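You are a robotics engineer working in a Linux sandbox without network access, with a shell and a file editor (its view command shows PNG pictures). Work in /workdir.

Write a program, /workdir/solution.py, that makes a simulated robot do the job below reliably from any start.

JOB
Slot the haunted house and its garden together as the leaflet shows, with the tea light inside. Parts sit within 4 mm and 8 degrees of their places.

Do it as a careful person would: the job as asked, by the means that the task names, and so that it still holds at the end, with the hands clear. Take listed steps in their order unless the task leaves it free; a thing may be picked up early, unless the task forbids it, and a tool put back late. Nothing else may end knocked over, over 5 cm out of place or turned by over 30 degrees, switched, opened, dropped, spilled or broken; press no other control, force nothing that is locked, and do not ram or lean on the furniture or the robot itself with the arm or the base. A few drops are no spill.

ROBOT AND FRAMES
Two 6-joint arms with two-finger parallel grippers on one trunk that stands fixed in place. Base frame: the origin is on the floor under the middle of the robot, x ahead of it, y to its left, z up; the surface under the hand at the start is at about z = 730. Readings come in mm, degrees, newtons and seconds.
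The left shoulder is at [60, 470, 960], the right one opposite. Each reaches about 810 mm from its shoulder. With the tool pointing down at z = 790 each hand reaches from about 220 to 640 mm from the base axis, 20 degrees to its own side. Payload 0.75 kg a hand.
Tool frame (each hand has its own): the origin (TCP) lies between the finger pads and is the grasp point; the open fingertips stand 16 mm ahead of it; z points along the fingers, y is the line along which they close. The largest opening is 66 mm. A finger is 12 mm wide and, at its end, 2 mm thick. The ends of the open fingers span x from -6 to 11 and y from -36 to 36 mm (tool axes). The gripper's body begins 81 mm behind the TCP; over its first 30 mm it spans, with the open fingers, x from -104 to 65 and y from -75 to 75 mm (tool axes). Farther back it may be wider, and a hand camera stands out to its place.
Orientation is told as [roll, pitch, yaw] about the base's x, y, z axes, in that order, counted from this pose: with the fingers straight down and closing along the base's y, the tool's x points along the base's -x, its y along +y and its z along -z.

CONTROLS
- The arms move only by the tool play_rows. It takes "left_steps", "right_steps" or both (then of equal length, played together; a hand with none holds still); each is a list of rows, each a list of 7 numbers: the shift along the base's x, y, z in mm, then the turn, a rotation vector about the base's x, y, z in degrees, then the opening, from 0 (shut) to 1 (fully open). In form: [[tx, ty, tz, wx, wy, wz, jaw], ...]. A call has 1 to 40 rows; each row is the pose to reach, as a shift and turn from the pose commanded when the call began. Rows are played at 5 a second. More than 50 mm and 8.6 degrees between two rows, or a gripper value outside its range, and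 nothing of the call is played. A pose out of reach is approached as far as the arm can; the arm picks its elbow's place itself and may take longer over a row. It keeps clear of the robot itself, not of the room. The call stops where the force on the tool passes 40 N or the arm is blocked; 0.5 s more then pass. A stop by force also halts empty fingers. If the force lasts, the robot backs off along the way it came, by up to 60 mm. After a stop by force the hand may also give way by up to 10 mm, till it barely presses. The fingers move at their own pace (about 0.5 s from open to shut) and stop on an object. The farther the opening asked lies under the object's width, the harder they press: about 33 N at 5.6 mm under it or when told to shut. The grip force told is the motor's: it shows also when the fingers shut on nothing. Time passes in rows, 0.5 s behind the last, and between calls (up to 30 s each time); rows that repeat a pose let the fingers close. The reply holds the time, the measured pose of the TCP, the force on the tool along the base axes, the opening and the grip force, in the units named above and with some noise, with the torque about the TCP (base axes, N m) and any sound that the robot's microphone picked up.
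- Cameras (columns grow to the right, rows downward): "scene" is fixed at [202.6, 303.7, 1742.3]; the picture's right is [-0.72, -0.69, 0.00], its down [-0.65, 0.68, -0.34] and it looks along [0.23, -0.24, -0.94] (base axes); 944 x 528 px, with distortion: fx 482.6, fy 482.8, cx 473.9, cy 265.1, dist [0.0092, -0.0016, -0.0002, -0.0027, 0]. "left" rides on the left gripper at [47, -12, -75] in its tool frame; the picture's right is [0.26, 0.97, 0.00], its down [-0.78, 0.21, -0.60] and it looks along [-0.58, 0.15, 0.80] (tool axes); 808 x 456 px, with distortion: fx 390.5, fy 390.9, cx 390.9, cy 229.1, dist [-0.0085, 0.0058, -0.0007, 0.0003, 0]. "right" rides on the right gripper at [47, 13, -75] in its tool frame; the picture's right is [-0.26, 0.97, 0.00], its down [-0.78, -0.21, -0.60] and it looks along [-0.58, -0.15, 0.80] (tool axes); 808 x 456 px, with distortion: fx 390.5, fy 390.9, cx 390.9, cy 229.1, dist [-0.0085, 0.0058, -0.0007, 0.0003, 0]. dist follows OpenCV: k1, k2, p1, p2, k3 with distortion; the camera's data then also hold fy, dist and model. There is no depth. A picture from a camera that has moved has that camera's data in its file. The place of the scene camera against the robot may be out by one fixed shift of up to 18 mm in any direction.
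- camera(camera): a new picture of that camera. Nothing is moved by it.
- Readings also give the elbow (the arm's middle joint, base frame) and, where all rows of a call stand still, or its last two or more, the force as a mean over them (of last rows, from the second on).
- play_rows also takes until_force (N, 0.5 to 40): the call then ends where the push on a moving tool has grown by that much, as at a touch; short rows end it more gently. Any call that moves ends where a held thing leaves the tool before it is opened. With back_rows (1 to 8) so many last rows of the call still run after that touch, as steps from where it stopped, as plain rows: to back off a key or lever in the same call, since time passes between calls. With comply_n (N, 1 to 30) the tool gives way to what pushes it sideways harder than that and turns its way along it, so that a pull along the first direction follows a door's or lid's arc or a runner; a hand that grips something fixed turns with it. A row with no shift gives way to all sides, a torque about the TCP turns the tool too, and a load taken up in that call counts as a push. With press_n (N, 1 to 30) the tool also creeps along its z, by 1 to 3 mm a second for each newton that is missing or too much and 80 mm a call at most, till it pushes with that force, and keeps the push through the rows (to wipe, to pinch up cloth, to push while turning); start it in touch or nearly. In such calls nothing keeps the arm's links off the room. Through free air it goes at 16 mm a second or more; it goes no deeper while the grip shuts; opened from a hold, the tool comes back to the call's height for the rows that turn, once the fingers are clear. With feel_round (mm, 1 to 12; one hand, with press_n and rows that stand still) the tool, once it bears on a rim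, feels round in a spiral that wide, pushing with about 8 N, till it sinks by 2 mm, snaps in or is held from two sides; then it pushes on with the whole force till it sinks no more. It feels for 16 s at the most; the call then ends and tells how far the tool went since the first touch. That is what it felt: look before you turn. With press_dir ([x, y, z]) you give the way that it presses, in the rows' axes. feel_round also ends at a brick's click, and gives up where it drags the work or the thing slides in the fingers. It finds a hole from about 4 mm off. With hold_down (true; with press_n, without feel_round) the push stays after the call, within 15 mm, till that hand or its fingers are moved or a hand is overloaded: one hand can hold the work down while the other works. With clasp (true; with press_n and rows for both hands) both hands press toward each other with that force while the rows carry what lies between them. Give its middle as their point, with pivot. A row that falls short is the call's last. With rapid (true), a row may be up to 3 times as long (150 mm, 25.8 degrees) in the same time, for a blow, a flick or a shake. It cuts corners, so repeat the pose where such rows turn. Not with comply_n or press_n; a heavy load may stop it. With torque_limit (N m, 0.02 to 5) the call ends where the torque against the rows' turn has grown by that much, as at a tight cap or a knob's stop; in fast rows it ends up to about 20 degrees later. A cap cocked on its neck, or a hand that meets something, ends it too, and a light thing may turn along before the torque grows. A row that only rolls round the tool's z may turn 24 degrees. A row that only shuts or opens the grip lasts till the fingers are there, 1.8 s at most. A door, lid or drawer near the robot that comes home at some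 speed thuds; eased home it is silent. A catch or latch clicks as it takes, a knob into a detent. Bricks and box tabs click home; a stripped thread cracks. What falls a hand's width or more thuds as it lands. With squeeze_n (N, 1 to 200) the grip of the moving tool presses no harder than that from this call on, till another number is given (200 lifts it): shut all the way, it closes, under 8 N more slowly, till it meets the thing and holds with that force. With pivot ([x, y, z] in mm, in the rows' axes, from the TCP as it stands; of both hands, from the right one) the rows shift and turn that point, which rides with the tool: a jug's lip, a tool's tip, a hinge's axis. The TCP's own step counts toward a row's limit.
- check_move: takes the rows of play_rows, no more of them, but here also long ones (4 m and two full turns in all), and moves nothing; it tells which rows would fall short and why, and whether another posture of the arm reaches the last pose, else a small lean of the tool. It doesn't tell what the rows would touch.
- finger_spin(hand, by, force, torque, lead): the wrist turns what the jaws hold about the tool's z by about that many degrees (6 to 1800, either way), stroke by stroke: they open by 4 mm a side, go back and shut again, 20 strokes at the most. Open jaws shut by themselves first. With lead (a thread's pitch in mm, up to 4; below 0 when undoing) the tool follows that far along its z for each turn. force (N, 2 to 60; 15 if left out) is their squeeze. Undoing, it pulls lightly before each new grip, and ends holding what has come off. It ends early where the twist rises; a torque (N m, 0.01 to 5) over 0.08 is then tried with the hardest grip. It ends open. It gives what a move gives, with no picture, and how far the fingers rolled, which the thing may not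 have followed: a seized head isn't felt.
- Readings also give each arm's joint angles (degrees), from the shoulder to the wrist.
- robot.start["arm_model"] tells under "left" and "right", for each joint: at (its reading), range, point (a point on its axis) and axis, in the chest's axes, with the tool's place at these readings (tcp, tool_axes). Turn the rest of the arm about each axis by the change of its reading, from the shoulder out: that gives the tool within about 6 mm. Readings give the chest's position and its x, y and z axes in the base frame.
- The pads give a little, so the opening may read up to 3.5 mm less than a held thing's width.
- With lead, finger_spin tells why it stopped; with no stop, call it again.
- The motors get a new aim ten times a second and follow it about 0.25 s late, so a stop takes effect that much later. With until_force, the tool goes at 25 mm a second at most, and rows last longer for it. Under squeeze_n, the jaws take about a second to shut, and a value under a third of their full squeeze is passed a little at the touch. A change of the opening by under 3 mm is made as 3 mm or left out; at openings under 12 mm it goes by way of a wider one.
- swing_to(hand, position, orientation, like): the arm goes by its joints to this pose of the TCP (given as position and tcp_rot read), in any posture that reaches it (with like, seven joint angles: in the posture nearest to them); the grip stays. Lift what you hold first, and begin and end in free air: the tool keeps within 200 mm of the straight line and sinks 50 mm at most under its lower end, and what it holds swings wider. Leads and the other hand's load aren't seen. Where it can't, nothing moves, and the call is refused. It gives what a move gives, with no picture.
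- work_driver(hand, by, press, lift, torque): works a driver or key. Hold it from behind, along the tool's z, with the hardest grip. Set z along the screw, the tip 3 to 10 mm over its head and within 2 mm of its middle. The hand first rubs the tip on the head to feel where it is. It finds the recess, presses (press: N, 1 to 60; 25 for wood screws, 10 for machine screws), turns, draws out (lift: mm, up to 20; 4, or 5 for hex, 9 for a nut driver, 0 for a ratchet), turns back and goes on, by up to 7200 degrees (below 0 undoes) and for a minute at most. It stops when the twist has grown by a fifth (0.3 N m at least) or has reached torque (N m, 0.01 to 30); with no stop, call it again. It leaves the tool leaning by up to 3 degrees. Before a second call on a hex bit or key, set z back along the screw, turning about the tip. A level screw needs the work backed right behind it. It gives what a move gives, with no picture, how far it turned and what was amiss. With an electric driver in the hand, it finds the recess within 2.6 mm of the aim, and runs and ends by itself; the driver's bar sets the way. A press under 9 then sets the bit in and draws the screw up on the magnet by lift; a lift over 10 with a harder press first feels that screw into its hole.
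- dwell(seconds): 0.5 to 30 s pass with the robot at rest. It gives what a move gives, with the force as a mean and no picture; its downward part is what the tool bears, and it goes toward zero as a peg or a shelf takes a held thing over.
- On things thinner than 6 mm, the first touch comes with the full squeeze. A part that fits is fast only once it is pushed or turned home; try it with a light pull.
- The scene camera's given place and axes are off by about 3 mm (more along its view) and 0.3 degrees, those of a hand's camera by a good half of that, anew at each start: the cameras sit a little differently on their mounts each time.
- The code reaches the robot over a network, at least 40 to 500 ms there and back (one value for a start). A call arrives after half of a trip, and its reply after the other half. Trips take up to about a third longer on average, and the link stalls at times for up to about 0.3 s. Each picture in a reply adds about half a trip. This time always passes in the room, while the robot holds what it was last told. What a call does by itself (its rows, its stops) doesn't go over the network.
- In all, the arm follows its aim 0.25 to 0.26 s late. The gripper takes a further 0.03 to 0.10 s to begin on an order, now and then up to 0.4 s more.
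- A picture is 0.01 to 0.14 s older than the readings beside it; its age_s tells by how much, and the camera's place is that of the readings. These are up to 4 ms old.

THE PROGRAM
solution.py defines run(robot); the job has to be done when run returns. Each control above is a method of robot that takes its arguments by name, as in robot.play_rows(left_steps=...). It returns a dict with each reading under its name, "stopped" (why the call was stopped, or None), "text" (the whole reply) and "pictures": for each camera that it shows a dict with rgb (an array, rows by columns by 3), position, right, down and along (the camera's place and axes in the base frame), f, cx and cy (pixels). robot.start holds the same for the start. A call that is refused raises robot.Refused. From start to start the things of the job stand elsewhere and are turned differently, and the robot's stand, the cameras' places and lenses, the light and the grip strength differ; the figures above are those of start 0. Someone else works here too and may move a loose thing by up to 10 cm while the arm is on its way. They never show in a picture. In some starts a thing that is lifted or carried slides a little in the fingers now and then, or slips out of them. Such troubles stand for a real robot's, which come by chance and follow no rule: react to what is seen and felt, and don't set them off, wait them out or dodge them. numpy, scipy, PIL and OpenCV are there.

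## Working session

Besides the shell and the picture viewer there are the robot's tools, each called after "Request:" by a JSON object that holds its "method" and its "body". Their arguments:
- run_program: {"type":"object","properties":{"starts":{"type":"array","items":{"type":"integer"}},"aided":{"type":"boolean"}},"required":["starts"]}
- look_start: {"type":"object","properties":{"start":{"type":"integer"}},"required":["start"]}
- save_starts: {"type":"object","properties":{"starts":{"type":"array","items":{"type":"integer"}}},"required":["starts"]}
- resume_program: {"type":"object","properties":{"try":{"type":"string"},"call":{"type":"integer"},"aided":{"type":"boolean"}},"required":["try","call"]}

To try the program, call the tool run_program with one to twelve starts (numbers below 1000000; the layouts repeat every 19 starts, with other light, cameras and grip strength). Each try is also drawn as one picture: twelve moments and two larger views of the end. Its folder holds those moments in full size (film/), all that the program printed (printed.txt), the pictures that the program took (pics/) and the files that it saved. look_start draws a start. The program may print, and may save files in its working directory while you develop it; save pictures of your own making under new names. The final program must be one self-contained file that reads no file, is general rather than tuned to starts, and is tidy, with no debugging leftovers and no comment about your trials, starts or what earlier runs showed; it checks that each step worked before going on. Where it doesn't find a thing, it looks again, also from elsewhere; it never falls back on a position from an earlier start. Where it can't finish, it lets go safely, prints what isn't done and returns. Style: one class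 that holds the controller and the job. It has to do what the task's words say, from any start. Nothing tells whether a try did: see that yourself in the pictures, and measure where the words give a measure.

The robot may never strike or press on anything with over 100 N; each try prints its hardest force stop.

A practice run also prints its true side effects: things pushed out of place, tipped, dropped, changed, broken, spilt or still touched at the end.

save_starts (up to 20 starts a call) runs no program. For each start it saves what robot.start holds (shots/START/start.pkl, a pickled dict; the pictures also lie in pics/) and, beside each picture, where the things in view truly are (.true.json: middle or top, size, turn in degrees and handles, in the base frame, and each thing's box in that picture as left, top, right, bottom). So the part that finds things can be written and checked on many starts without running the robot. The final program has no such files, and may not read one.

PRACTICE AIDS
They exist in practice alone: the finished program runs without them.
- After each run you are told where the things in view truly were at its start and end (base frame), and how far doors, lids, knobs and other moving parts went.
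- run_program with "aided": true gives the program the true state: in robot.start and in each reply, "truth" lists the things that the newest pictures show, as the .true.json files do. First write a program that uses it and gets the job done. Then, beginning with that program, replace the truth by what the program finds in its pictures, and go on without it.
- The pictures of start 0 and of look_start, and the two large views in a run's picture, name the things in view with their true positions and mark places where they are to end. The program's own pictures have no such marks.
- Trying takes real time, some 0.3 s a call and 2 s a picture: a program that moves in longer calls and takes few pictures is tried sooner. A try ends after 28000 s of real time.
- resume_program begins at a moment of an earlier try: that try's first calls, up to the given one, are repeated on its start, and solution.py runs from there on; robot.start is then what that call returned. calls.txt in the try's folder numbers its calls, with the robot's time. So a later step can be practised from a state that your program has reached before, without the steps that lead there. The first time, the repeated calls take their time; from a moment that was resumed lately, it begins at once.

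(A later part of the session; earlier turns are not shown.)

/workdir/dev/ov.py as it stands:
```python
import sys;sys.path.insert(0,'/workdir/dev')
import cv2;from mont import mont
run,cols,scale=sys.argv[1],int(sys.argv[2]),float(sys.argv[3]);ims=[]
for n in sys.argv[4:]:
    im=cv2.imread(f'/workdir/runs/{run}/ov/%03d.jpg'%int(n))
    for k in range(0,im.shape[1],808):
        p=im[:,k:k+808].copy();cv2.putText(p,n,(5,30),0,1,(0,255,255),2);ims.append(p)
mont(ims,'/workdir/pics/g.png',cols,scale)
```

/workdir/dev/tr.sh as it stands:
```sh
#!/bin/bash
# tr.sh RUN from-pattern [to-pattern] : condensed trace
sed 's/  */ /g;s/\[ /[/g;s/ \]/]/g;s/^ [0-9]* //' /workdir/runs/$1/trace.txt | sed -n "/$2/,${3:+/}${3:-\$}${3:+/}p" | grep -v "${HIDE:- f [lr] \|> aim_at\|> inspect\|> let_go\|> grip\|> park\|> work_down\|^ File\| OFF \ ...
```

View /workdir/pics/g.png

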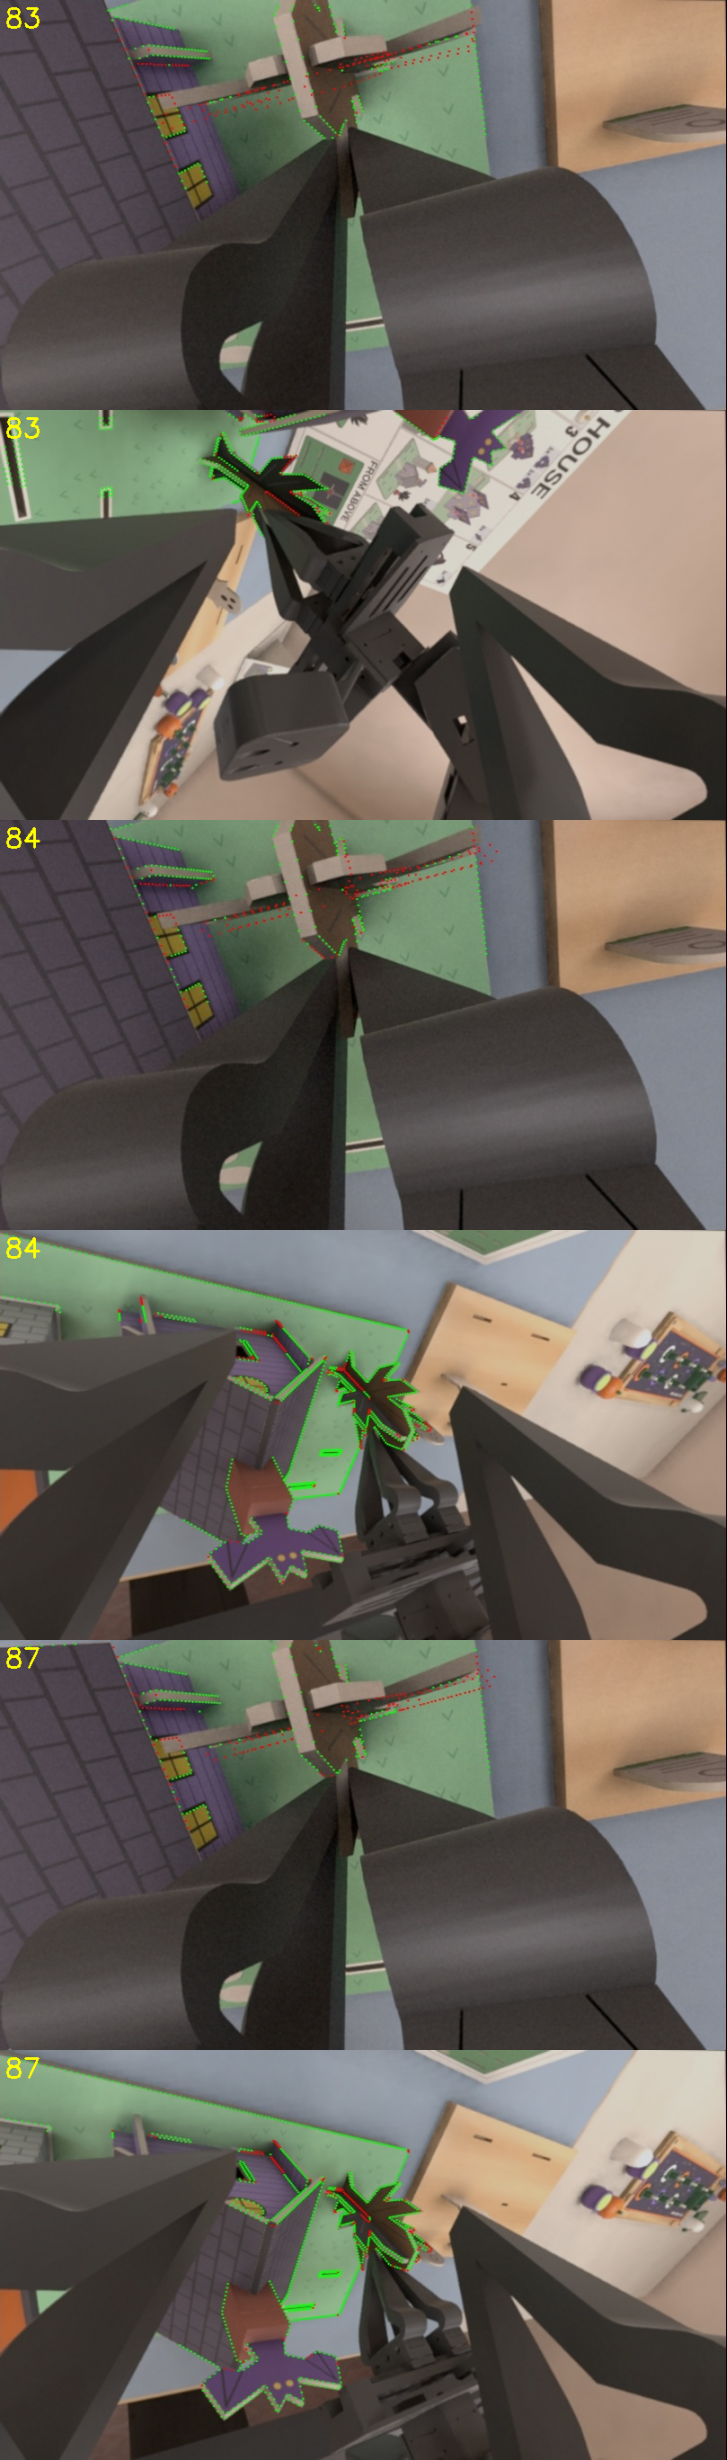

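```bash
cd /workdir && HIDE='> aim_at\|> inspect\|> let_go\|> park\| OFF ' W=210 dev/tr.sh 023_start49 "TASK 5" "TASK 6" | head -60; echo; HIDE='> aim_at\|> inspect\|> let_go\|> park' W=210 dev/tr.sh 023_start49 "TASK 11" | head -42
```

```text
c276 TASK 5 roof cpu 96
c276 > set_part roof
c276 > keep_track roof
c277 f l 15 miss [0.2 0.9 -1.2] [-0.04 -0.01 0.08 -0.2 -0.32 -0.07] q [-2 33 102 56 75 81] F [4.2, -0.2, -3.1] w 66.1
c278 M64 ok [89] 265/0.93 | roof 265/0.93 [0.4 -0.8 1.3 -0.3 -0.2 -0.2]
c278 > advance roof roof
c278 PLAN roof left stopover 10.9 tcp [0. 2. 82.] lean -0
c278 > grip left roof
c280 f l 27 miss [1. -0. -0.4] [0.07 0.07 -0.01 -0.33 -0.27 0.28] q [31 19 105 0 56 38] F [-0.1, -0.4, 1.7] w 36.0
c281 M65 ok [90] 159/0.99 | roof 159/0.99 [-0.2 0.4 -0.9 0.3 0.2 0.4]
c282 f l 11 miss [0. -0.1 0.2] [0.18 -0.19 0.27 -0.42 -0.42 0.76] q [31 23 107 -1 50 39] F [0.4, 0.5, 1.8] w 36.0
c283 > lift left
c284 f l 22 miss [-0.4 0.5 -0.4] [-0.01 -0.03 0.14 -0.06 -0.06 0.01] q [31 19 106 0 55 39] F [-0.3, -0.2, -4.8] w 19.2
c284 > seat left roof
c286 f l 29 miss [-0.9 -0.6 0.5] [0.08 -0.07 0.03 0.13 0.05 0.02] q [46 34 84 0 62 -79] F [0.0, -0.1, 1.3] w 19.2
c288 f r 28 miss [-1.1 -1. -1.1] [0.13 -0.17 0.51 0.41 -0.5 -0.2] q [36 30 110 80 40 -118] F [-2.2, -1.9, 2.1] w 65.5
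c290 M66 ok [91, 92] 908/0.96 | roof 97/0.96 281/0.94 [-0.4 -0.7 0.5 -0.3 -0. -0.] | base 120/1.00 364/0.99 [-1.3 1.3 -1. 0.1 0.1 0.2]
c290 grip left [0.32 0.42 -0.54 0. 0.28 0.01]
c291 f l 4 miss [0. 0.3 -0.2] [0.01 -0.12 0.27 -0.09 -0.33 -0.2] q [46 34 85 0 60 -80] F [-0.9, -1.2, 0.9] w 19.2
c291 at [-0.1 -0.3 3.8 -0. 0.2 -0.3] aim [0. 0. 4. 0. 0. 0.]
c291 > work_down left
c292 f l 11 miss [0.5 -0.2 3.1] [-0.03 -0.33 -0.06 0.01 0.19 0.11] q [46 35 85 0 60 -79] F [-0.7, 0.3, 7.3] w 19.2
c292 at [-0.8 -0. 0.6 0. 0.2 0.1] aim [0. 0. -2.5 0. 0. 0.]
c294 M67 ok [93, 94] 855/0.92 | roof 97/0.96 259/0.87 [0.1 -0.1 0. -0.1 -0. -0.] | base 96/1.00 356/0.98 [0.2 0.4 -0.5 0. 0.1 0.]
c294 grip left [0.34 0.41 -0.56 0.05 0.38 0.01]
c295 f l 2 miss [1.3 -0.1 0.1] [-0.07 0.08 -0.17 -0.1 -0.03 0.12] q [46 35 85 0 60 -79] F [1.7, -1.1, 0.4] w 19.2
c297 f l 14 miss [-0.4 0. 0.2] [0.04 -0.15 0.21 -0. -0.18 -0.09] q [46 31 84 0 65 -79] F [0.0, -0.9, -3.0] w 36.4
c298 M68 ok [95] 265/0.84 | roof 265/0.84 [-0.4 -0.7 1.5 -0. -0.2 0.]
c298 > keep_track roof
c300 f l 10 miss [0.1 -0.3 -0.3] [-0. -0.21 0.4 0.05 -0.62 0.31] q [42 30 80 -2 73 -85] F [0.8, -1.4, 2.1] w 66.1
c301 M69 ok [96] 263/0.97 | roof 263/0.97 [0.6 1.2 -1.9 0.1 -0.1 -0.]
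c301 > advance roof roof
c301 PLAN roof right straight 2.0 tcp [-0. -3. 86.] lean -0
c301 > grip right roof
c304 f l 24 miss [0.5 0.6 1.2] [-0.21 -0.01 -0.23 0.11 0.21 -0.42] q [25 -11 106 0 85 25] F [3.5, -1.4, 0.9] w 66.1
c305 f r 24 miss [-0.9 0.5 -1.5] [0.13 0.32 -0.53 -0.08 0.7 0.02] q [62 47 65 -10 29 15] F [-2.7, -5.7, 1.5] w 35.7
c306 M70 ok [97] 102/0.91 | roof 102/0.91 [-0.7 2.3 1.4 0.2 0.2 -0.9]
c307 f r 11 miss [0.1 -0.3 -0.8] [-0.01 0.05 0.04 -0.09 -0.03 0.25] q [62 52 61 -12 28 18] F [-3.2, -6.0, 0.6] w 35.7
c308 > lift right
c309 f r 22 miss [0.2 1.1 1.9] [-0.02 -0.05 -0.17 0.29 -0.12 -0.23] q [62 49 60 -11 31 16] F [0.2, -0.2, -2.5] w 19.2
c309 > seat right roof
c310 ODD play_rows {'stopped': 'stopped in row 8 (right hand): the held thing left the tool; the commanded pose is now the measured one', 'stopped in row 8 (right hand)': 'the held thing left the tool; the comm
c311 ! seat the right arm stopped: stopped in row 8 (right hand): the held thing left the tool; the commanded pose is now the measured one
c311 > recover roof
c312 f l 2 miss [-0. 0. 0.1] [-0. -0. -0.02 0. 0.02 -0.] q [25 -11 106 0 85 25] F [-0.4, 0.2, -0.7] w 66.1
c313 f l 3 miss [-0.1 0.5 -0.1] [-0.08 0.09 -0.07 0. 0.21 -0.09] q [25 -11 105 0 87 25] F [0.8, -0.2, -1.9] w 66.1
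c314 f r 2 miss [-0.2 0.1 0.4] [0.03 -0.02 -0.05 -0.01 0.07 0.02] q [63 29 71 -10 40 15] F [1.2, 1.5, -0.7] w 0.0
c316 f r 14 miss [1.1 0.2 3.4] [-0.11 -0.24 -0. 0.06 -0.38 -0.04] q [63 25 70 -9 44 15] F [0.3, 1.6, -2.3] w 16.1
c316 > keep_track roof
c317 f r 22 miss [0.7 -0.2 2.3] [-0.01 -0.24 -0.2 -0.14 -0.04 -0.06] q [26 -11 106 0 85 26] F [0.1, 0.1, 1.4] w 16.1
c318 f l 15 miss [0.9 -0. -2.8] [-0.15 0.45 -0.05 0.2 0.17 -0.92] q [36 0 105 45 52 64] F [-0.1, 0.2, 1.6] w 66.1
c319 M71 BAD [98] 18/0.08 | roof 18/0.08 [0. 0. 0. -0. 0. -0.]
c320 f l 8 miss [-0.1 -0.7 -1.2] [-0.03 0.08 0.24 0.34 -0.24 -0.25] q [33 16 78 41 82 64] F [-3.8, 2.2, -1.6] w 66.1
c321 M72 BAD [99] 42/0.16 | roof 42/0.16 [0. 0. 0. -0. 0. -0.]
c321 > seek roof
c322 f l 17 miss [1.1 0.6 -1.6] [-0.13 0.16 0.12 -0.12 -0.13 -0.34] q [65 4 101 -2 73 31] F [2.1, -4.1, 0.9] w 66.1
c323 R roof [100] 0.93 [365.4 94.6 739.3 0.3 -0.2 -38.2]
c324 f l 11 miss [0.6 -0.3 -1.1] [0.02 0.27 -0.25 -0.14 0.08 0.11] q [50 31 81 10 72 52] F [-2.2, 2.7, 0.8] w 66.1
c325 M73 ok [101] 280/0.98 | roof 280/0.98 [-0.3 -0.8 1.2 -0.1 0.1 0.1]
c325 > advance roof roof

c534 TASK 11 gravestone cpu 130
c534 > set_part gravestone
c534 > keep_track gravestone
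c536 f r 14 miss [0.8 0.6 0.4] [0.06 0.13 -0.32 0.02 0.23 0.] q [13 29 90 -11 60 -141] F [1.7, -1.2, 1.3] w 66.1
c537 M120 ok [166] 306/0.81 | gravestone 57/0.79 [1.4 -1.1 1. 0.2 -0.1 0.2] | rack 92/0.97 [1.3 0.6 0.5 0.2 0.2 -0.1]
c537 OFF gravestone [-206.44 -31.41 1.28 -0.05 -0.26 -0.56]
c537 > advance gravestone gravestone
c537 PLAN gravestone right straight 0.8 tcp [5. 0. 38.] lean 15
c537 > grip right gravestone
c539 f r 15 miss [-1.6 -0.5 -1.9] [-0.01 0.09 0.29 0.01 -0.11 -0.15] q [19 31 93 -16 62 -65] F [0.2, 0.3, 1.1] w 18.9
c540 M121 ok [167] 89/1.00 | gravestone 37/1.00 [0.3 0. -0.2 0. 0.1 -0.5] | rack 52/1.00 [0.2 0.3 -0.2 -0.2 0.1 -0.1]
c541 f r 11 miss [1.3 0.9 0.9] [0.02 0.06 -0.36 0.16 0.19 -0.13] q [18 35 93 -17 57 -63] F [0.7, 0.8, 1.8] w 18.9
c542 OFF gravestone [-205.56 -32.17 1.72 0.12 -0.27 -0.8]
c542 > lift right rack
c543 f r 22 miss [-0.5 1.2 -1.1] [-0. 0.11 -0.03 0.44 -0.07 -0.42] q [17 32 93 -16 61 -65] F [-1.3, 0.5, -3.0] w 1.8
c544 M122 ok [168] 47/1.00 | rack 47/1.00 [0.1 -0. -0.2 -0. 0. 0.1]
c544 > seat right gravestone
c544 OFF gravestone [-204.61 -33.29 30.86 0.29 -0.68 -0.64]
c545 f l 22 miss [-0.2 -1.3 -0.7] [0.16 0.06 0.07 0.11 -0.16 -0.34] q [26 -11 106 0 85 25] F [2.5, -1.3, 0.5] w 66.1
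c547 ODD play_rows {'stopped': 'stopped in row 7 (right hand): the held thing left the tool; the commanded pose is now the measured one', 'stopped in row 7 (right hand)': 'the held thing left the tool; the comm
c548 ! seat the right arm stopped: stopped in row 7 (right hand): the held thing left the tool; the commanded pose is now the measured one
c548 > recover gravestone
c549 f l 2 miss [-0.3 -2.4 -0.1] [0.37 -0.03 0.05 0.09 -0.29 -0.04] q [26 -11 106 0 85 25] F [-1.1, 0.1, -0.7] w 66.1
c550 f l 4 miss [-0.6 -1. -2.7] [0.25 0.11 0.41 -0.05 -0.38 0.25] q [26 -11 106 0 85 26] F [-1.0, 0.1, -2.1] w 66.1
c551 f r 2 miss [-0. -0. 0.1] [-0. -0.01 -0.01 -0. 0.02 0.] q [28 26 90 12 60 85] F [1.0, 0.1, -1.1] w 0.0
c553 f r 14 miss [-0. -1. -0.8] [-0.01 -0.05 0.21 -0.22 -0.19 0.2] q [27 22 88 11 65 85] F [0.7, 0.4, -3.3] w 16.1
c553 > keep_track gravestone
c555 f r 9 miss [0.4 -1.3 -0.4] [-0.16 -0.19 0.41 0.03 -0.37 -0.51] q [25 35 65 18 86 112] F [-6.6, -3.3, -0.4] w 65.5
c556 M123 BAD [169] 14/0.15 | gravestone 14/0.15 [0. 0. 0. -0. 0. -0.]
c557 f r 7 miss [-0.4 1.2 0.3] [0.09 0.04 -0.13 0.13 0.08 -0.05] q [33 31 72 2 78 130] F [5.9, 3.7, 0.6] w 65.5
c558 M124 BAD [170] 16/0.18 | gravestone 16/0.18 [0. 0. 0. -0. 0. -0.]
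c558 > seek gravestone
c559 f r 11 miss [-0.3 -0. -0.8] [0.11 -0.05 0.21 -0.16 -0.28 0.07] q [28 -7 113 23 46 91] F [3.9, 2.2, 1.2] w 65.5
c561 f r 14 miss [0.6 0.1 1.5] [-0.06 0.03 -0.28 0.08 0.24 -0.07] q [3 8 102 43 61 119] F [-4.0, 1.0, -1.2] w 65.5
c563 f r 14 miss [1. 0.3 0.6] [0.01 0.11 -0.3 -0.11 0.04 0.01] q [27 18 83 37 58 84] F [-4.0, -2.1, -0.5] w 65.5
c565 f r 20 miss [0.1 -0.8 0.2] [-0.18 -0.01 -0.05 0.18 0.26 -0.34] q [61 -3 112 -3 71 41] F [1.4, 3.5, -0.1] w 65.5
c567 f l 14 miss [2.1 -2.7 -0.9] [0.04 0.7 -0.63 0.4 0.07 -0.49] q [34 5 110 49 41 47] F [0.6, -0.3, 1.8] w 66.1
c569 f r 15 miss [-0.5 -0. 1.1] [-0.05 -0.25 0.17 0.12 -0.06 -0.22] q [11 23 73 2 91 30] F [-5.0, -1.1, -1.7] w 65.5
c571 f r 19 miss [-1.8 0.2 -2.2] [0.1 -0.1 0.52 0.14 -0.42 0.13] q [54 30 85 -44 72 7] F [0.0, 1.3, 2.1] w 65.5
c573 f r 17 miss [0.7 -0.1 0.1] [0.08 0.04 -0.07 -0.16 -0.09 0.01] q [7 -8 125 -1 68 19] F [3.7, -0.5, 0.2] w 65.5
c575 f r 12 miss [-0.9 -0.1 -1.6] [0.05 -0.11 0.49 -0.1 -0.37 0.13] q [17 19 84 -10 72 -18] F [-4.7, -0.7, -0.7] w 65.5
c577 f r 16 miss [0.5 1.3 0.6] [0.38 0.06 -0.15 0.09 0.17 0.45] q [-20 -36 140 3 77 -70] F [1.9, -1.1, 0.7] w 65.5
```

```bash
cd /workdir && W=200 dev/tr.sh 023_start40 "TASK 5" "TASK 8" | head -90; echo; HIDE=' f [lr] \|> aim_at\|> inspect\|> let_go\|> park' W=200 dev/tr.sh 023_start40 "> check_work" | head -50
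```

```text
c291 TASK 5 roof cpu 118
c291 > set_part roof
c291 > keep_track roof
c293 M70 ok [99] 261/0.94 | roof 261/0.94 [-0.5 1. -0.9 -0.1 -0.2 0.2]
c293 > advance roof roof
c293 PLAN roof left straight inf tcp [0. 2. 82.] lean -0
c293 ! advance no grasp takes the roof to its place
c293 > recover roof
c298 > keep_track roof
c300 M71 ok [100] 255/0.94 | roof 255/0.94 [-0.1 0.3 0. 0.1 0. 0.]
c300 > advance roof roof
c300 PLAN roof left stopover 10.5 tcp [0. 4. 85.] lean 0
c303 M72 ok [101] 142/0.97 | roof 142/0.97 [0.5 -0.8 0.9 0. 0.1 -0.2]
c305 > lift left
c306 > seat left roof
c313 M73 ok [102, 103] 1287/0.91 | roof 96/0.86 163/0.79 [-0.4 -0.8 0.6 -0.1 0.2 -0.] | base 251/0.98 331/0.95 [0.1 -1.8 1.1 -0.2 -0.1 -0.2]
c314 at [0.3 1.7 0.9 0.3 0.2 -0.1] aim [0. 0. 4. 0. 0. 0.]
c315 at [-1.1 -1.1 -0.3 -0.4 0.2 -0.4] aim [0. 0. -2.5 0. 0. 0.]
c317 M74 ok [104, 105] 1235/0.91 | roof 96/0.93 155/0.82 [0.1 0. 0.1 0.1 0. 0.] | base 212/0.98 325/0.95 [0.5 0. -0.5 -0.1 0.2 -0.1]
c321 M75 ok [106] 169/0.76 | roof 169/0.76 [1.9 -0.2 -0.5 0.3 -0.1 0.3]
c321 > keep_track roof
c324 M76 ok [107] 278/0.97 | roof 278/0.97 [-1.6 0.3 0.3 0. -0.2 -0.2]
c324 > advance roof roof
c324 PLAN roof right straight 1.3 tcp [0. 6. 84.] lean 0
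c330 M77 ok [108] 153/1.00 | roof 153/1.00 [0.8 -1.2 -0.3 -0.1 -0.2 0.1]
c332 > lift right
c333 > seat right roof
c338 M78 ok [109, 110] 1281/0.91 | roof 121/0.99 155/0.77 [0.3 -1.6 4.1 -0.1 -0.7 0.3] | base 234/0.99 503/0.99 [-0.4 1.6 0.1 0.1 0.1 0.2]
c339 at [-0.8 0.3 15.7 0.1 0.2 0.] aim [0. 0. 16. 0. 0. 0.]
c340 at [-1.2 0.3 0.4 0.1 0.1 0.1] aim [0. 0. 1.7 0. 0. 0.]
c341 at [-0.6 -2.3 0.2 -0.5 -0.1 -0.3] aim [0. 0. -2.5 0. 0. 0.]
c343 M79 ok [111, 112] 1173/0.93 | roof 125/1.00 162/0.82 [-0.3 0.7 0.1 0.5 0.2 0.] | base 245/0.98 483/1.00 [-0.2 -0.3 0.3 -0.1 -0. 0.]
c347 M80 ok [113] 840/0.93 | roof 205/0.91 [0.1 -0.9 -1.8 -0.4 0. 0.4] | base 481/1.00 [0.1 -0.1 -1.8 0.3 -0.1 0.1]
c347 TASK 6 bat cpu 123
c347 > set_part bat
c347 > keep_track bat
c350 M81 ok [114] 602/0.86 | bat 95/0.90 [0.2 0.3 0.1 -0.2 0.2 -0.2] | rack 152/0.98 [-0.3 1.3 -0. -0.2 -0.1 -0.2]
c350 > advance bat bat
c350 PLAN bat right straight 1.9 tcp [12. 0. 28.] lean 30
c354 M82 ok [115] 197/0.88 | bat 43/1.00 [-0.3 -0.2 0.4 -0.3 -0.2 0.1] | rack 27/0.96 [-0.4 -0.8 0.5 0.2 -0.3 0.1]
c356 > lift right rack
c358 M83 ok [116] 201/0.76 | rack 23/1.00 [-0.3 -0.7 0.1 0. -0.2 0.1]
c358 > seat right bat
c362 M84 ok [117, 118] 1090/0.95 | bat 32/0.91 48/0.80 [1.2 0.7 1.9 0.2 -0.5 -0.1] | roof 111/0.99 139/0.87 [-0.2 -0.2 1.4 0.4 -0. -0.4] | base 372/0.99 332/0.99 [0.2 0.1 1.7 -0.2 -0.1 -0.]
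c362 > nest right
c363 at [1.4 0.9 4.4 0.2 -0.1 0.1] aim [0. 0. 3. 0. 0. 0.]
c364 at [0.6 2.9 0.1 0.4 0.5 -0.1] aim [0. 0. -2.5 0. 0. 0.]
c366 M85 ok [119, 120] 1014/0.95 | bat 31/0.89 32/0.84 [0.1 0.1 0.5 0.1 0.1 0.1] | roof 111/0.97 120/0.88 [0.3 0.4 -0.1 0.1 -0.1 -0.] | base 329/0.99 340/0.98 [-0.1 0.1 -0. 0. -0. -0.]
c370 M86 ok [121] 574/0.90 | bat 61/0.78 [-0.3 -0.3 -1. -0.1 -0.2 -0.] | base 342/0.98 [-0.1 -0.3 -1. 0.2 0. 0.1]
c370 TASK 7 tower cpu 127
c370 > set_part tower
c370 > keep_track tower
c373 M87 ok [122] 244/0.89 | tower 244/0.89 [-0.8 0.5 1.8 -0.5 -0.1 -0.]
c373 > advance tower tower
c373 PLAN tower right straight 3.5 tcp [7. 0. 107.] lean 45
c376 M88 ok [123] 100/0.96 | tower 100/0.96 [-0.2 0.2 0. 0.2 0.1 -0.]
c378 > lift right
c379 > seat right tower
c387 M89 ok [124, 125] 1167/0.92 | tower 86/0.95 187/0.78 [-0. 1.5 -0. 0.5 0.1 -0.2] | base 119/0.94 598/0.98 [-0.1 0.6 1.3 -0.2 0. -0.1]
c387 > nest right
c388 at [-2.3 0.2 10. -0.1 0.5 0.2] aim [0. 0. 4. 0. 0. 0.]
c390 M90 ok [126, 127] 1008/0.92 | tower 93/0.87 192/0.93 [1.6 0.3 0.2 0.2 -0.9 0.2] | base 120/0.94 455/0.97 [-0.2 0.2 -0.2 -0. 0.1 0.]
c390 > nest right
c391 at [-4.3 -0.8 10. -0.2 0.4 0.] aim [0. 0. 4. 0. 0. 0.]
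c393 M91 ok [128, 129] 991/0.91 | tower 98/0.83 185/0.91 [3.7 -0. 0.3 -0. -2.1 0.1] | base 119/0.97 434/0.98 [0.2 -0. 0. 0. -0. -0.]
c393 > nest right
c394 at [-0.2 -1.6 10.2 -0.2 0.4 0.] aim [0. 0. 4. 0. 0. 0.]
c396 M92 ok [130, 131] 994/0.91 | tower 101/0.85 195/0.91 [1.2 -0.1 0.1 -0.1 -0.7 0.] | base 106/1.00 446/0.98 [-0.2 0. 0.2 -0. -0. 0.]
c396 > nest right
c397 at [-3.7 1.3 9.9 -0.3 0.6 -0.1] aim [0. 0. 4. 0. 0. 0.]
c399 M93 ok [132, 133] 978/0.90 | tower 102/0.85 182/0.89 [3.1 0.1 0.3 0. -1.7 0.2] | base 82/0.92 456/0.98 [0.1 0.1 -0.3 0. 0. -0.]
c399 > nest right
c400 at [-3. -0.7 10. -0.4 0.4 0.3] aim [0. 0. 4. 0. 0. 0.]
c402 M94 ok [134, 135] 950/0.93 | tower 114/0.93 193/0.94 [2.6 -0. 0.1 -0. -1.4 -0.1] | base 66/0.94 429/0.98 [-0.1 -0.1 -0.1 0. 0. -0.]
c402 > nest right
c403 at [-0.5 -1.7 10.2 -0.2 0.5 0.4] aim [0. 0. 4. 0. 0. 0.]
c405 M95 ok [136, 137] 942/0.91 | tower 105/0.85 201/0.92 [0.9 -0. 0. -0. -0.5 0.] | base 51/1.00 440/0.99 [-0.1 0.2 -0. -0. 0. 0.]
c405 ! seat the tower doesn't go home
c405 > recover tower
c409 > find_in_hand right
c411 M96 ok [138] 200/0.84 | tower 200/0.84 [1.9 -1.7 -2.2 -0.5 0.1 0.2]
c411 > keep_track base
c413 M97 ok [139] 929/0.87 | base 697/0.95 [-0.7 -2.3 -2.4 0.1 0.1 -0.]
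c413 > advance tower tower
c413 PLAN tower right straight 2.7 
c413 > seat right tower
c417 M98 ok [140, 141] 1307/0.90 | tower 116/0.84 199/0.85 [-1.8 1.4 2.2 0.3 -0.2 -0.2] | base 68/1.00 640/0.97 [0.9 2.3 2.4 -0.1 -0.2 0.1]
c417 > nest right
c418 at [0.8 1.7 1.8 0.3 -0.2 0.1] aim [0. 0. 4. 0. 0. 0.]
c419 at [-1.8 0.9 0.5 0.6 0.3 0.1] aim [0. 0. -2.5 0. 0. 0.]

c692 > check_work
c700 M166 BAD [232, 233] 3471/0.87 | window wall 0/0.00 18/0.75 [0. 0. 0. -0. -0. -0.] | base 516/0.86 474/0.93 [0. 0. 0. -0. 0. 0.]
c702 M167 ok [234] 880/0.88 | window wall 20/0.77 [1.3 -1.1 -0.9 0.6 -0.1 -0.1] | base 146/0.87 [-0.9 1.1 -1. -0. -0. -0.1]
c702 OFF window wall [0.27 -0.23 -0.16 0.54 0.02 -0.05]
c702 M168 ok [232, 233] 3478/0.87 | door wall 165/0.76 159/0.85 [-0.5 -1.3 0.5 -1. 0.2 -0.2] | base 515/0.86 475/0.94 [0.3 -0.6 -0.1 -0. -0. 0.1]
c702 OFF door wall [-0.52 0.41 -0.1 -0.69 -0.02 -0.39]
c702 M169 ok [232, 233] 3483/0.87 | side wall 52/0.93 42/0.75 [-0.1 0.4 0.3 -0.4 -0.1 -0.] | base 516/0.86 473/0.93 [-0. 0. -0. 0. -0. -0.]
c702 OFF side wall [1.03 0.46 -0.07 -0.28 -0.03 0.06]
c702 M170 ok [232, 233] 3481/0.87 | side wall 42/0.66 92/0.97 [1.1 0.9 -0. 0.6 0.2 -0.1] | base 515/0.86 474/0.93 [0. 0. 0. 0. 0. -0.]
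c702 OFF side wall [0.53 0.25 -0.2 0.08 0.05 -0.04]
c702 M171 ok [232, 233] 3478/0.87 | roof 285/0.93 249/0.91 [0.5 -2.3 0.6 -0. 0.1 0.1] | base 515/0.86 475/0.94 [0. -0. -0. -0. 0. 0.]
c702 OFF roof [0.3 -4.73 0.05 0.14 0.09 -0.25]
c704 M172 ok [235] 1180/0.88 | roof 247/0.90 [0.2 -0.1 -0.2 -0.1 -0.2 0.1] | base 181/0.89 [-0.1 0.3 -0.2 0. 0. -0.1]
c704 OFF roof [0.42 -4.53 0.08 0.13 -0.12 -0.07]
c704 M173 ok [232, 233] 3477/0.87 | bat 70/0.93 77/0.91 [0.3 -0.3 -0.7 -1.3 -0.5 -0.4] | base 515/0.86 473/0.93 [0.1 -0.3 0.2 -0. -0. 0.1]
c704 OFF bat [0.17 -0.35 -0.38 -0.9 0.02 -0.15]
c704 M174 ok [232, 233] 3474/0.87 | tower 0/0.00 119/0.98 [-0.2 -0.3 -0.4 -0.9 0.6 -0.3] | base 516/0.86 474/0.93 [0. -0. -0. -0. -0. -0.]
c704 OFF tower [-0.54 0.03 0.76 -0.07 0.3 -0.45]
c704 M175 ok [232, 233] 3481/0.87 | cap 0/0.00 113/0.91 [1.1 1.7 -0.3 -0.1 0.3 0.] | base 515/0.86 473/0.93 [0. 0. -0. -0. -0. -0.]
c704 OFF cap [0.78 0.89 -0.12 -0.22 0.1 0.13]
c704 M176 ok [232, 233] 3480/0.87 | black tree 122/0.77 27/0.93 [-0.1 0.4 0.1 -0.5 -0.2 -0.4] | base 515/0.86 475/0.94 [-0. -0. 0. -0. -0. 0.]
c704 OFF black tree [-0.15 0.07 0.26 0.27 -0.24 -0.53]
c704 M177 ok [232, 233] 3483/0.87 | brown tree 155/0.88 17/1.00 [-0.4 0.5 0.3 -0. -0.4 -0.1] | base 516/0.86 473/0.93 [-0. 0. 0. 0. 0. 0.]
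c704 OFF brown tree [-0.71 0.64 0.07 0.17 0.27 0.74]
c704 M178 ok [232, 233] 3477/0.87 | gravestone 46/0.70 57/0.84 [-0.1 -0.3 0.1 0.4 -0. -0.3] | base 516/0.86 473/0.93 [-0. 0. -0. -0. 0. 0.]
c704 OFF gravestone [-0.06 0.55 -0.17 0.38 -0.2 0.08]
c704 M179 ok [232, 233] 3484/0.87 | gravestone 0/0.00 58/0.83 [-0.1 0.3 -0.3 0.4 0.1 -0.] | base 516/0.86 474/0.93 [0. 0. -0. -0. 0. 0.]
c704 OFF gravestone [-0.4 0.69 -0.36 0.25 -0.22 0.23]
c704 M180 ok [232, 233] 3485/0.87 | pumpkin 93/0.81 93/0.83 [0.1 0.1 0.1 -0.7 0.1 -0.3] | base 518/0.87 475/0.94 [-0. -0. 0. -0. -0. -0.]
c704 OFF pumpkin [0.18 0.02 -0.31 0.64 -0.14 -0.25]
c704 M181 ok [232, 233] 3480/0.87 | ghost 69/0.78 19/1.00 [0.5 0.5 -0.5 -0.5 -0.3 0.7] | base 516/0.86 473/0.93 [-0. 0. 0. 0. 0. 0.]
c704 OFF ghost [-0.17 0.23 -0.29 -0.04 -0.11 0.03]
c704 M182 ok [232, 233] 3483/0.87 | fence 98/0.96 0/0.00 [0.2 -0.1 0. 0.1 0.1 0.] | base 516/0.86 475/0.94 [0. -0. 0. -0. 0. 0.]
c704 OFF fence [0.3 -0.11 0.37 -0.13 0.31 -0.18]
c704 M183 ok [232, 233] 3482/0.87 | fence 51/0.59 103/0.96 [-0.1 -0.3 -0.3 -0.6 0.2 -0.1] | base 517/0.86 474/0.93 [-0. 0. 0. 0. 0. 0.]
c704 OFF fence [-0.72 -0.29 0. -0.33 -0.22 0.04]
c704 TASK 5 roof cpu 211
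c704 > set_part roof
c704 > keep_track roof
c706 M184 ok [236] 1121/0.87 | roof 242/0.88 [0.5 -0.5 -0. -0. -0.2 0.] | base 169/0.86 [-0.4 0.7 -0.1 -0. 0.1 -0.]
c706 OFF roof [0.42 -4.5 0.08 0.07 -0.02 -0.19]
c706 > advance roof roof
c706 PLAN roof left straight inf tcp [0. 2. 82.] lean -0
c706 ! advance no grasp takes the roof to its place
c706 > recover roof
c710 > keep_track roof
c712 M185 ok [237] 1180/0.89 | roof 251/0.92 [-0.2 -0. -0.1 0. -0. -0.] | base 170/0.87 [0.3 -0.1 -0. -0. -0. -0.]
c712 OFF roof [0.46 -4.62 0. 0.09 -0.08 -0.2]
c712 > advance roof roof
c712 PLAN roof left straight inf tcp [0. 2. 82.] lean -0
```

```bash
cd /workdir && HIDE='> aim_at\|> inspect\|> let_go\|> park\| M[0-9]' W=200 dev/tr.sh 023_start40 "c378 > lift" "TASK 8" | head -75;python3 dev/ov.py 023_start40 2 0.8 89 90 91
```

```text
c378 > lift right
c379 f r 22 miss [-1.7 0.4 -1.2] [0.05 -0.14 0.41 -0.09 -0.38 0.12] q [-23 7 134 43 69 37] F [-1.3, -0.3, -3.4] w 35.1
c379 > seat right tower
c379 OFF tower [445.38 -272.27 28.4 -0.23 -0.3 -7.52]
c381 f l 28 miss [2.3 0.2 0.5] [-0.2 0.35 -0.46 -0.04 0.09 0.25] q [26 -11 106 0 85 26] F [4.1, -1.7, 1.1] w 65.7
c384 f r 64 miss [1.4 -3.2 -1.] [-0.22 -0.34 0.87 -0.35 -0.27 0.24] q [59 57 46 -42 53 -113] F [-3.8, -6.7, 0.5] w 35.0
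c385 f l 18 miss [0.6 0.7 -1.2] [-0.07 0.15 -0.16 -0.18 -0.02 0.08] q [14 50 69 72 81 38] F [-4.2, 1.5, 1.0] w 65.7
c387 grip right [-0.2 0.61 -0.15 -0.46 0.15 -0.24]
c387 OFF tower [-0.62 3.27 20.56 0.61 0.47 -0.11]
c387 OFF tower [-0.62 3.27 20.56 0.61 0.47 -0.11]
c387 > nest right
c388 f r 33 miss [1.3 -0.3 5.9] [-0.08 -0.7 0.49 -0.4 -0.31 0.05] q [59 58 45 -43 51 -111] F [-5.1, -8.4, 4.2] w 35.1
c388 at [-2.3 0.2 10. -0.1 0.5 0.2] aim [0. 0. 4. 0. 0. 0.]
c390 grip right [-0.04 0.64 -0.22 -0.45 -0.8 -0.48]
c390 OFF tower [-0.55 -0.92 10. -0.02 -0.41 0.36]
c390 OFF tower [-0.55 -0.92 10. -0.02 -0.41 0.36]
c390 OFF tower [-0.55 -0.92 10. -0.02 -0.41 0.36]
c390 > nest right
c391 f r 33 miss [3.5 1.1 6.] [-0.2 0.14 -1.27 0.31 0.39 -0.82] q [59 59 45 -43 51 -111] F [-0.5, -1.0, 3.2] w 35.0
c391 at [-4.3 -0.8 10. -0.2 0.4 0.] aim [0. 0. 4. 0. 0. 0.]
c393 grip right [0.14 0.65 -0.35 -0.35 -2.86 -0.56]
c393 OFF tower [-0.45 -2.45 10.21 -0.35 -1.71 0.2]
c393 OFF tower [-0.45 -2.45 10.21 -0.35 -1.71 0.2]
c393 OFF tower [-0.45 -2.45 10.21 -0.35 -1.71 0.2]
c393 > nest right
c394 f r 33 miss [-0.8 1.1 6.2] [0.16 -0.63 0.25 -0.28 0.07 0.22] q [60 58 48 -48 49 -106] F [3.8, 6.0, -0.1] w 35.0
c394 at [-0.2 -1.6 10.2 -0.2 0.4 0.] aim [0. 0. 4. 0. 0. 0.]
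c396 grip right [0.18 0.62 -0.36 -0.29 -3.54 -0.55]
c396 OFF tower [0.95 -3.24 9.84 -0.43 -0.25 0.08]
c396 OFF tower [0.95 -3.24 9.84 -0.43 -0.25 0.08]
c396 OFF tower [0.95 -3.24 9.84 -0.43 -0.25 0.08]
c396 > nest right
c397 f r 33 miss [2.9 -1.2 5.8] [-0.25 -0.61 0.35 -0.44 -0.29 0.22] q [59 57 49 -49 48 -105] F [-5.0, -7.8, 5.3] w 35.1
c397 at [-3.7 1.3 9.9 -0.3 0.6 -0.1] aim [0. 0. 4. 0. 0. 0.]
c399 grip right [0.36 0.66 -0.45 -0.18 -5.27 -0.66]
c399 OFF tower [-0.47 -0.33 10.03 -0.32 -1.23 0.14]
c399 OFF tower [-0.47 -0.33 10.03 -0.32 -1.23 0.14]
c399 OFF tower [-0.47 -0.33 10.03 -0.32 -1.23 0.14]
c399 > nest right
c400 f r 33 miss [2.3 0.3 6.] [-0.24 -0.58 0.17 0.02 -0.49 -0.25] q [60 57 50 -52 47 -102] F [-4.6, -7.4, 6.5] w 35.1
c400 at [-3. -0.7 10. -0.4 0.4 0.3] aim [0. 0. 4. 0. 0. 0.]
c402 grip right [0.46 0.64 -0.47 -0.23 -6.71 -0.61]
c402 OFF tower [-0.54 -2.21 9.93 -0.49 -1.08 0.19]
c402 OFF tower [-0.54 -2.21 9.93 -0.49 -1.08 0.19]
c402 OFF tower [-0.54 -2.21 9.93 -0.49 -1.08 0.19]
c402 > nest right
c403 f r 33 miss [-0.7 1.2 6.1] [0.09 -0.78 0.61 -0.45 -0.37 0.2] q [60 57 52 -55 47 -99] F [2.7, 6.6, -0.2] w 35.1
c403 at [-0.5 -1.7 10.2 -0.2 0.5 0.4] aim [0. 0. 4. 0. 0. 0.]
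c405 grip right [0.49 0.63 -0.49 -0.22 -7.22 -0.6]
c405 OFF tower [0.71 -3.25 9.97 -0.32 -0.03 0.3]
c405 ! seat the tower doesn't go home
c405 > recover tower
c406 f l 2 miss [0.1 0.8 0.3] [-0.08 -0.01 -0.07 -0.12 0.15 0.26] q [14 51 69 73 81 38] F [-1.7, 0.6, -0.4] w 65.7
c407 f l 3 miss [0.9 0.1 2.7] [-0.03 -0.29 -0.04 0.01 -0.1 -0.37] q [14 50 69 73 81 38] F [6.0, -1.8, -2.2] w 65.7
c408 f r 11 miss [0.2 0.3 -0.9] [0.01 0.35 -0.61 0.32 0.4 -0.03] q [60 55 50 -52 49 -103] F [0.4, 1.6, -3.3] w 35.0
c409 > find_in_hand right
c410 f l 18 miss [0.1 0.4 -1.2] [0.01 0.13 0.18 0.54 0.02 -0.43] q [18 35 106 111 56 82] F [3.7, -0.3, -3.4] w 65.7
c411 > keep_track base
c412 f l 8 miss [1. 0.4 0.] [-0.07 -0. -0.21 -0.31 -0.23 0.44] q [15 28 121 118 50 92] F [2.6, -0.7, -3.5] w 65.7
c413 > advance tower tower
c413 PLAN tower right straight 2.7 
c413 > seat right tower
c413 OFF tower [0.48 -4.09 40.72 -1.18 -0.41 -0.11]
c414 f r 5 miss [-1.9 -0.4 -0.9] [0.03 -0.44 0.85 0.25 -0.41 0.09] q [60 56 52 -54 48 -101] F [0.6, 0.2, 1.4] w 35.0
c415 f l 6 miss [-1.4 -0.3 0.7] [0.03 -0.15 0.24 0.14 0.23 -0.19] q [21 33 106 103 40 107] F [-3.0, 0.9, 1.8] w 65.7
c417 grip right [3.52 1.45 -0.18 -0.57 -7.39 -0.71]
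c417 OFF tower [3.37 -1.11 21.1 0. -0.47 -0.04]
c417 OFF tower [3.37 -1.11 21.1 0. -0.47 -0.04]
c417 > nest right
c418 f r 33 miss [-0.3 -1.3 -2.2] [-0.05 -0.03 0.42 -0.09 -0.14 0.] q [60 58 52 -56 47 -98] F [-5.9, -7.6, 1.9] w 35.0
c418 at [0.8 1.7 1.8 0.3 -0.2 0.1] aim [0. 0. 4. 0. 0. 0.]
c418 > work_down right
c419 f r 11 miss [1.2 0.4 2.9] [0.03 0.15 -0.73 -0.02 0.59 -0.82] q [60 58 51 -56 47 -98] F [-1.6, -0.9, 3.8] w 35.1
c419 at [-1.8 0.9 0.5 0.6 0.3 0.1] aim [0. 0. -2.5 0. 0. 0.]
c421 grip right [3.59 1.45 -0.14 -0.77 -8.05 -0.77]
```

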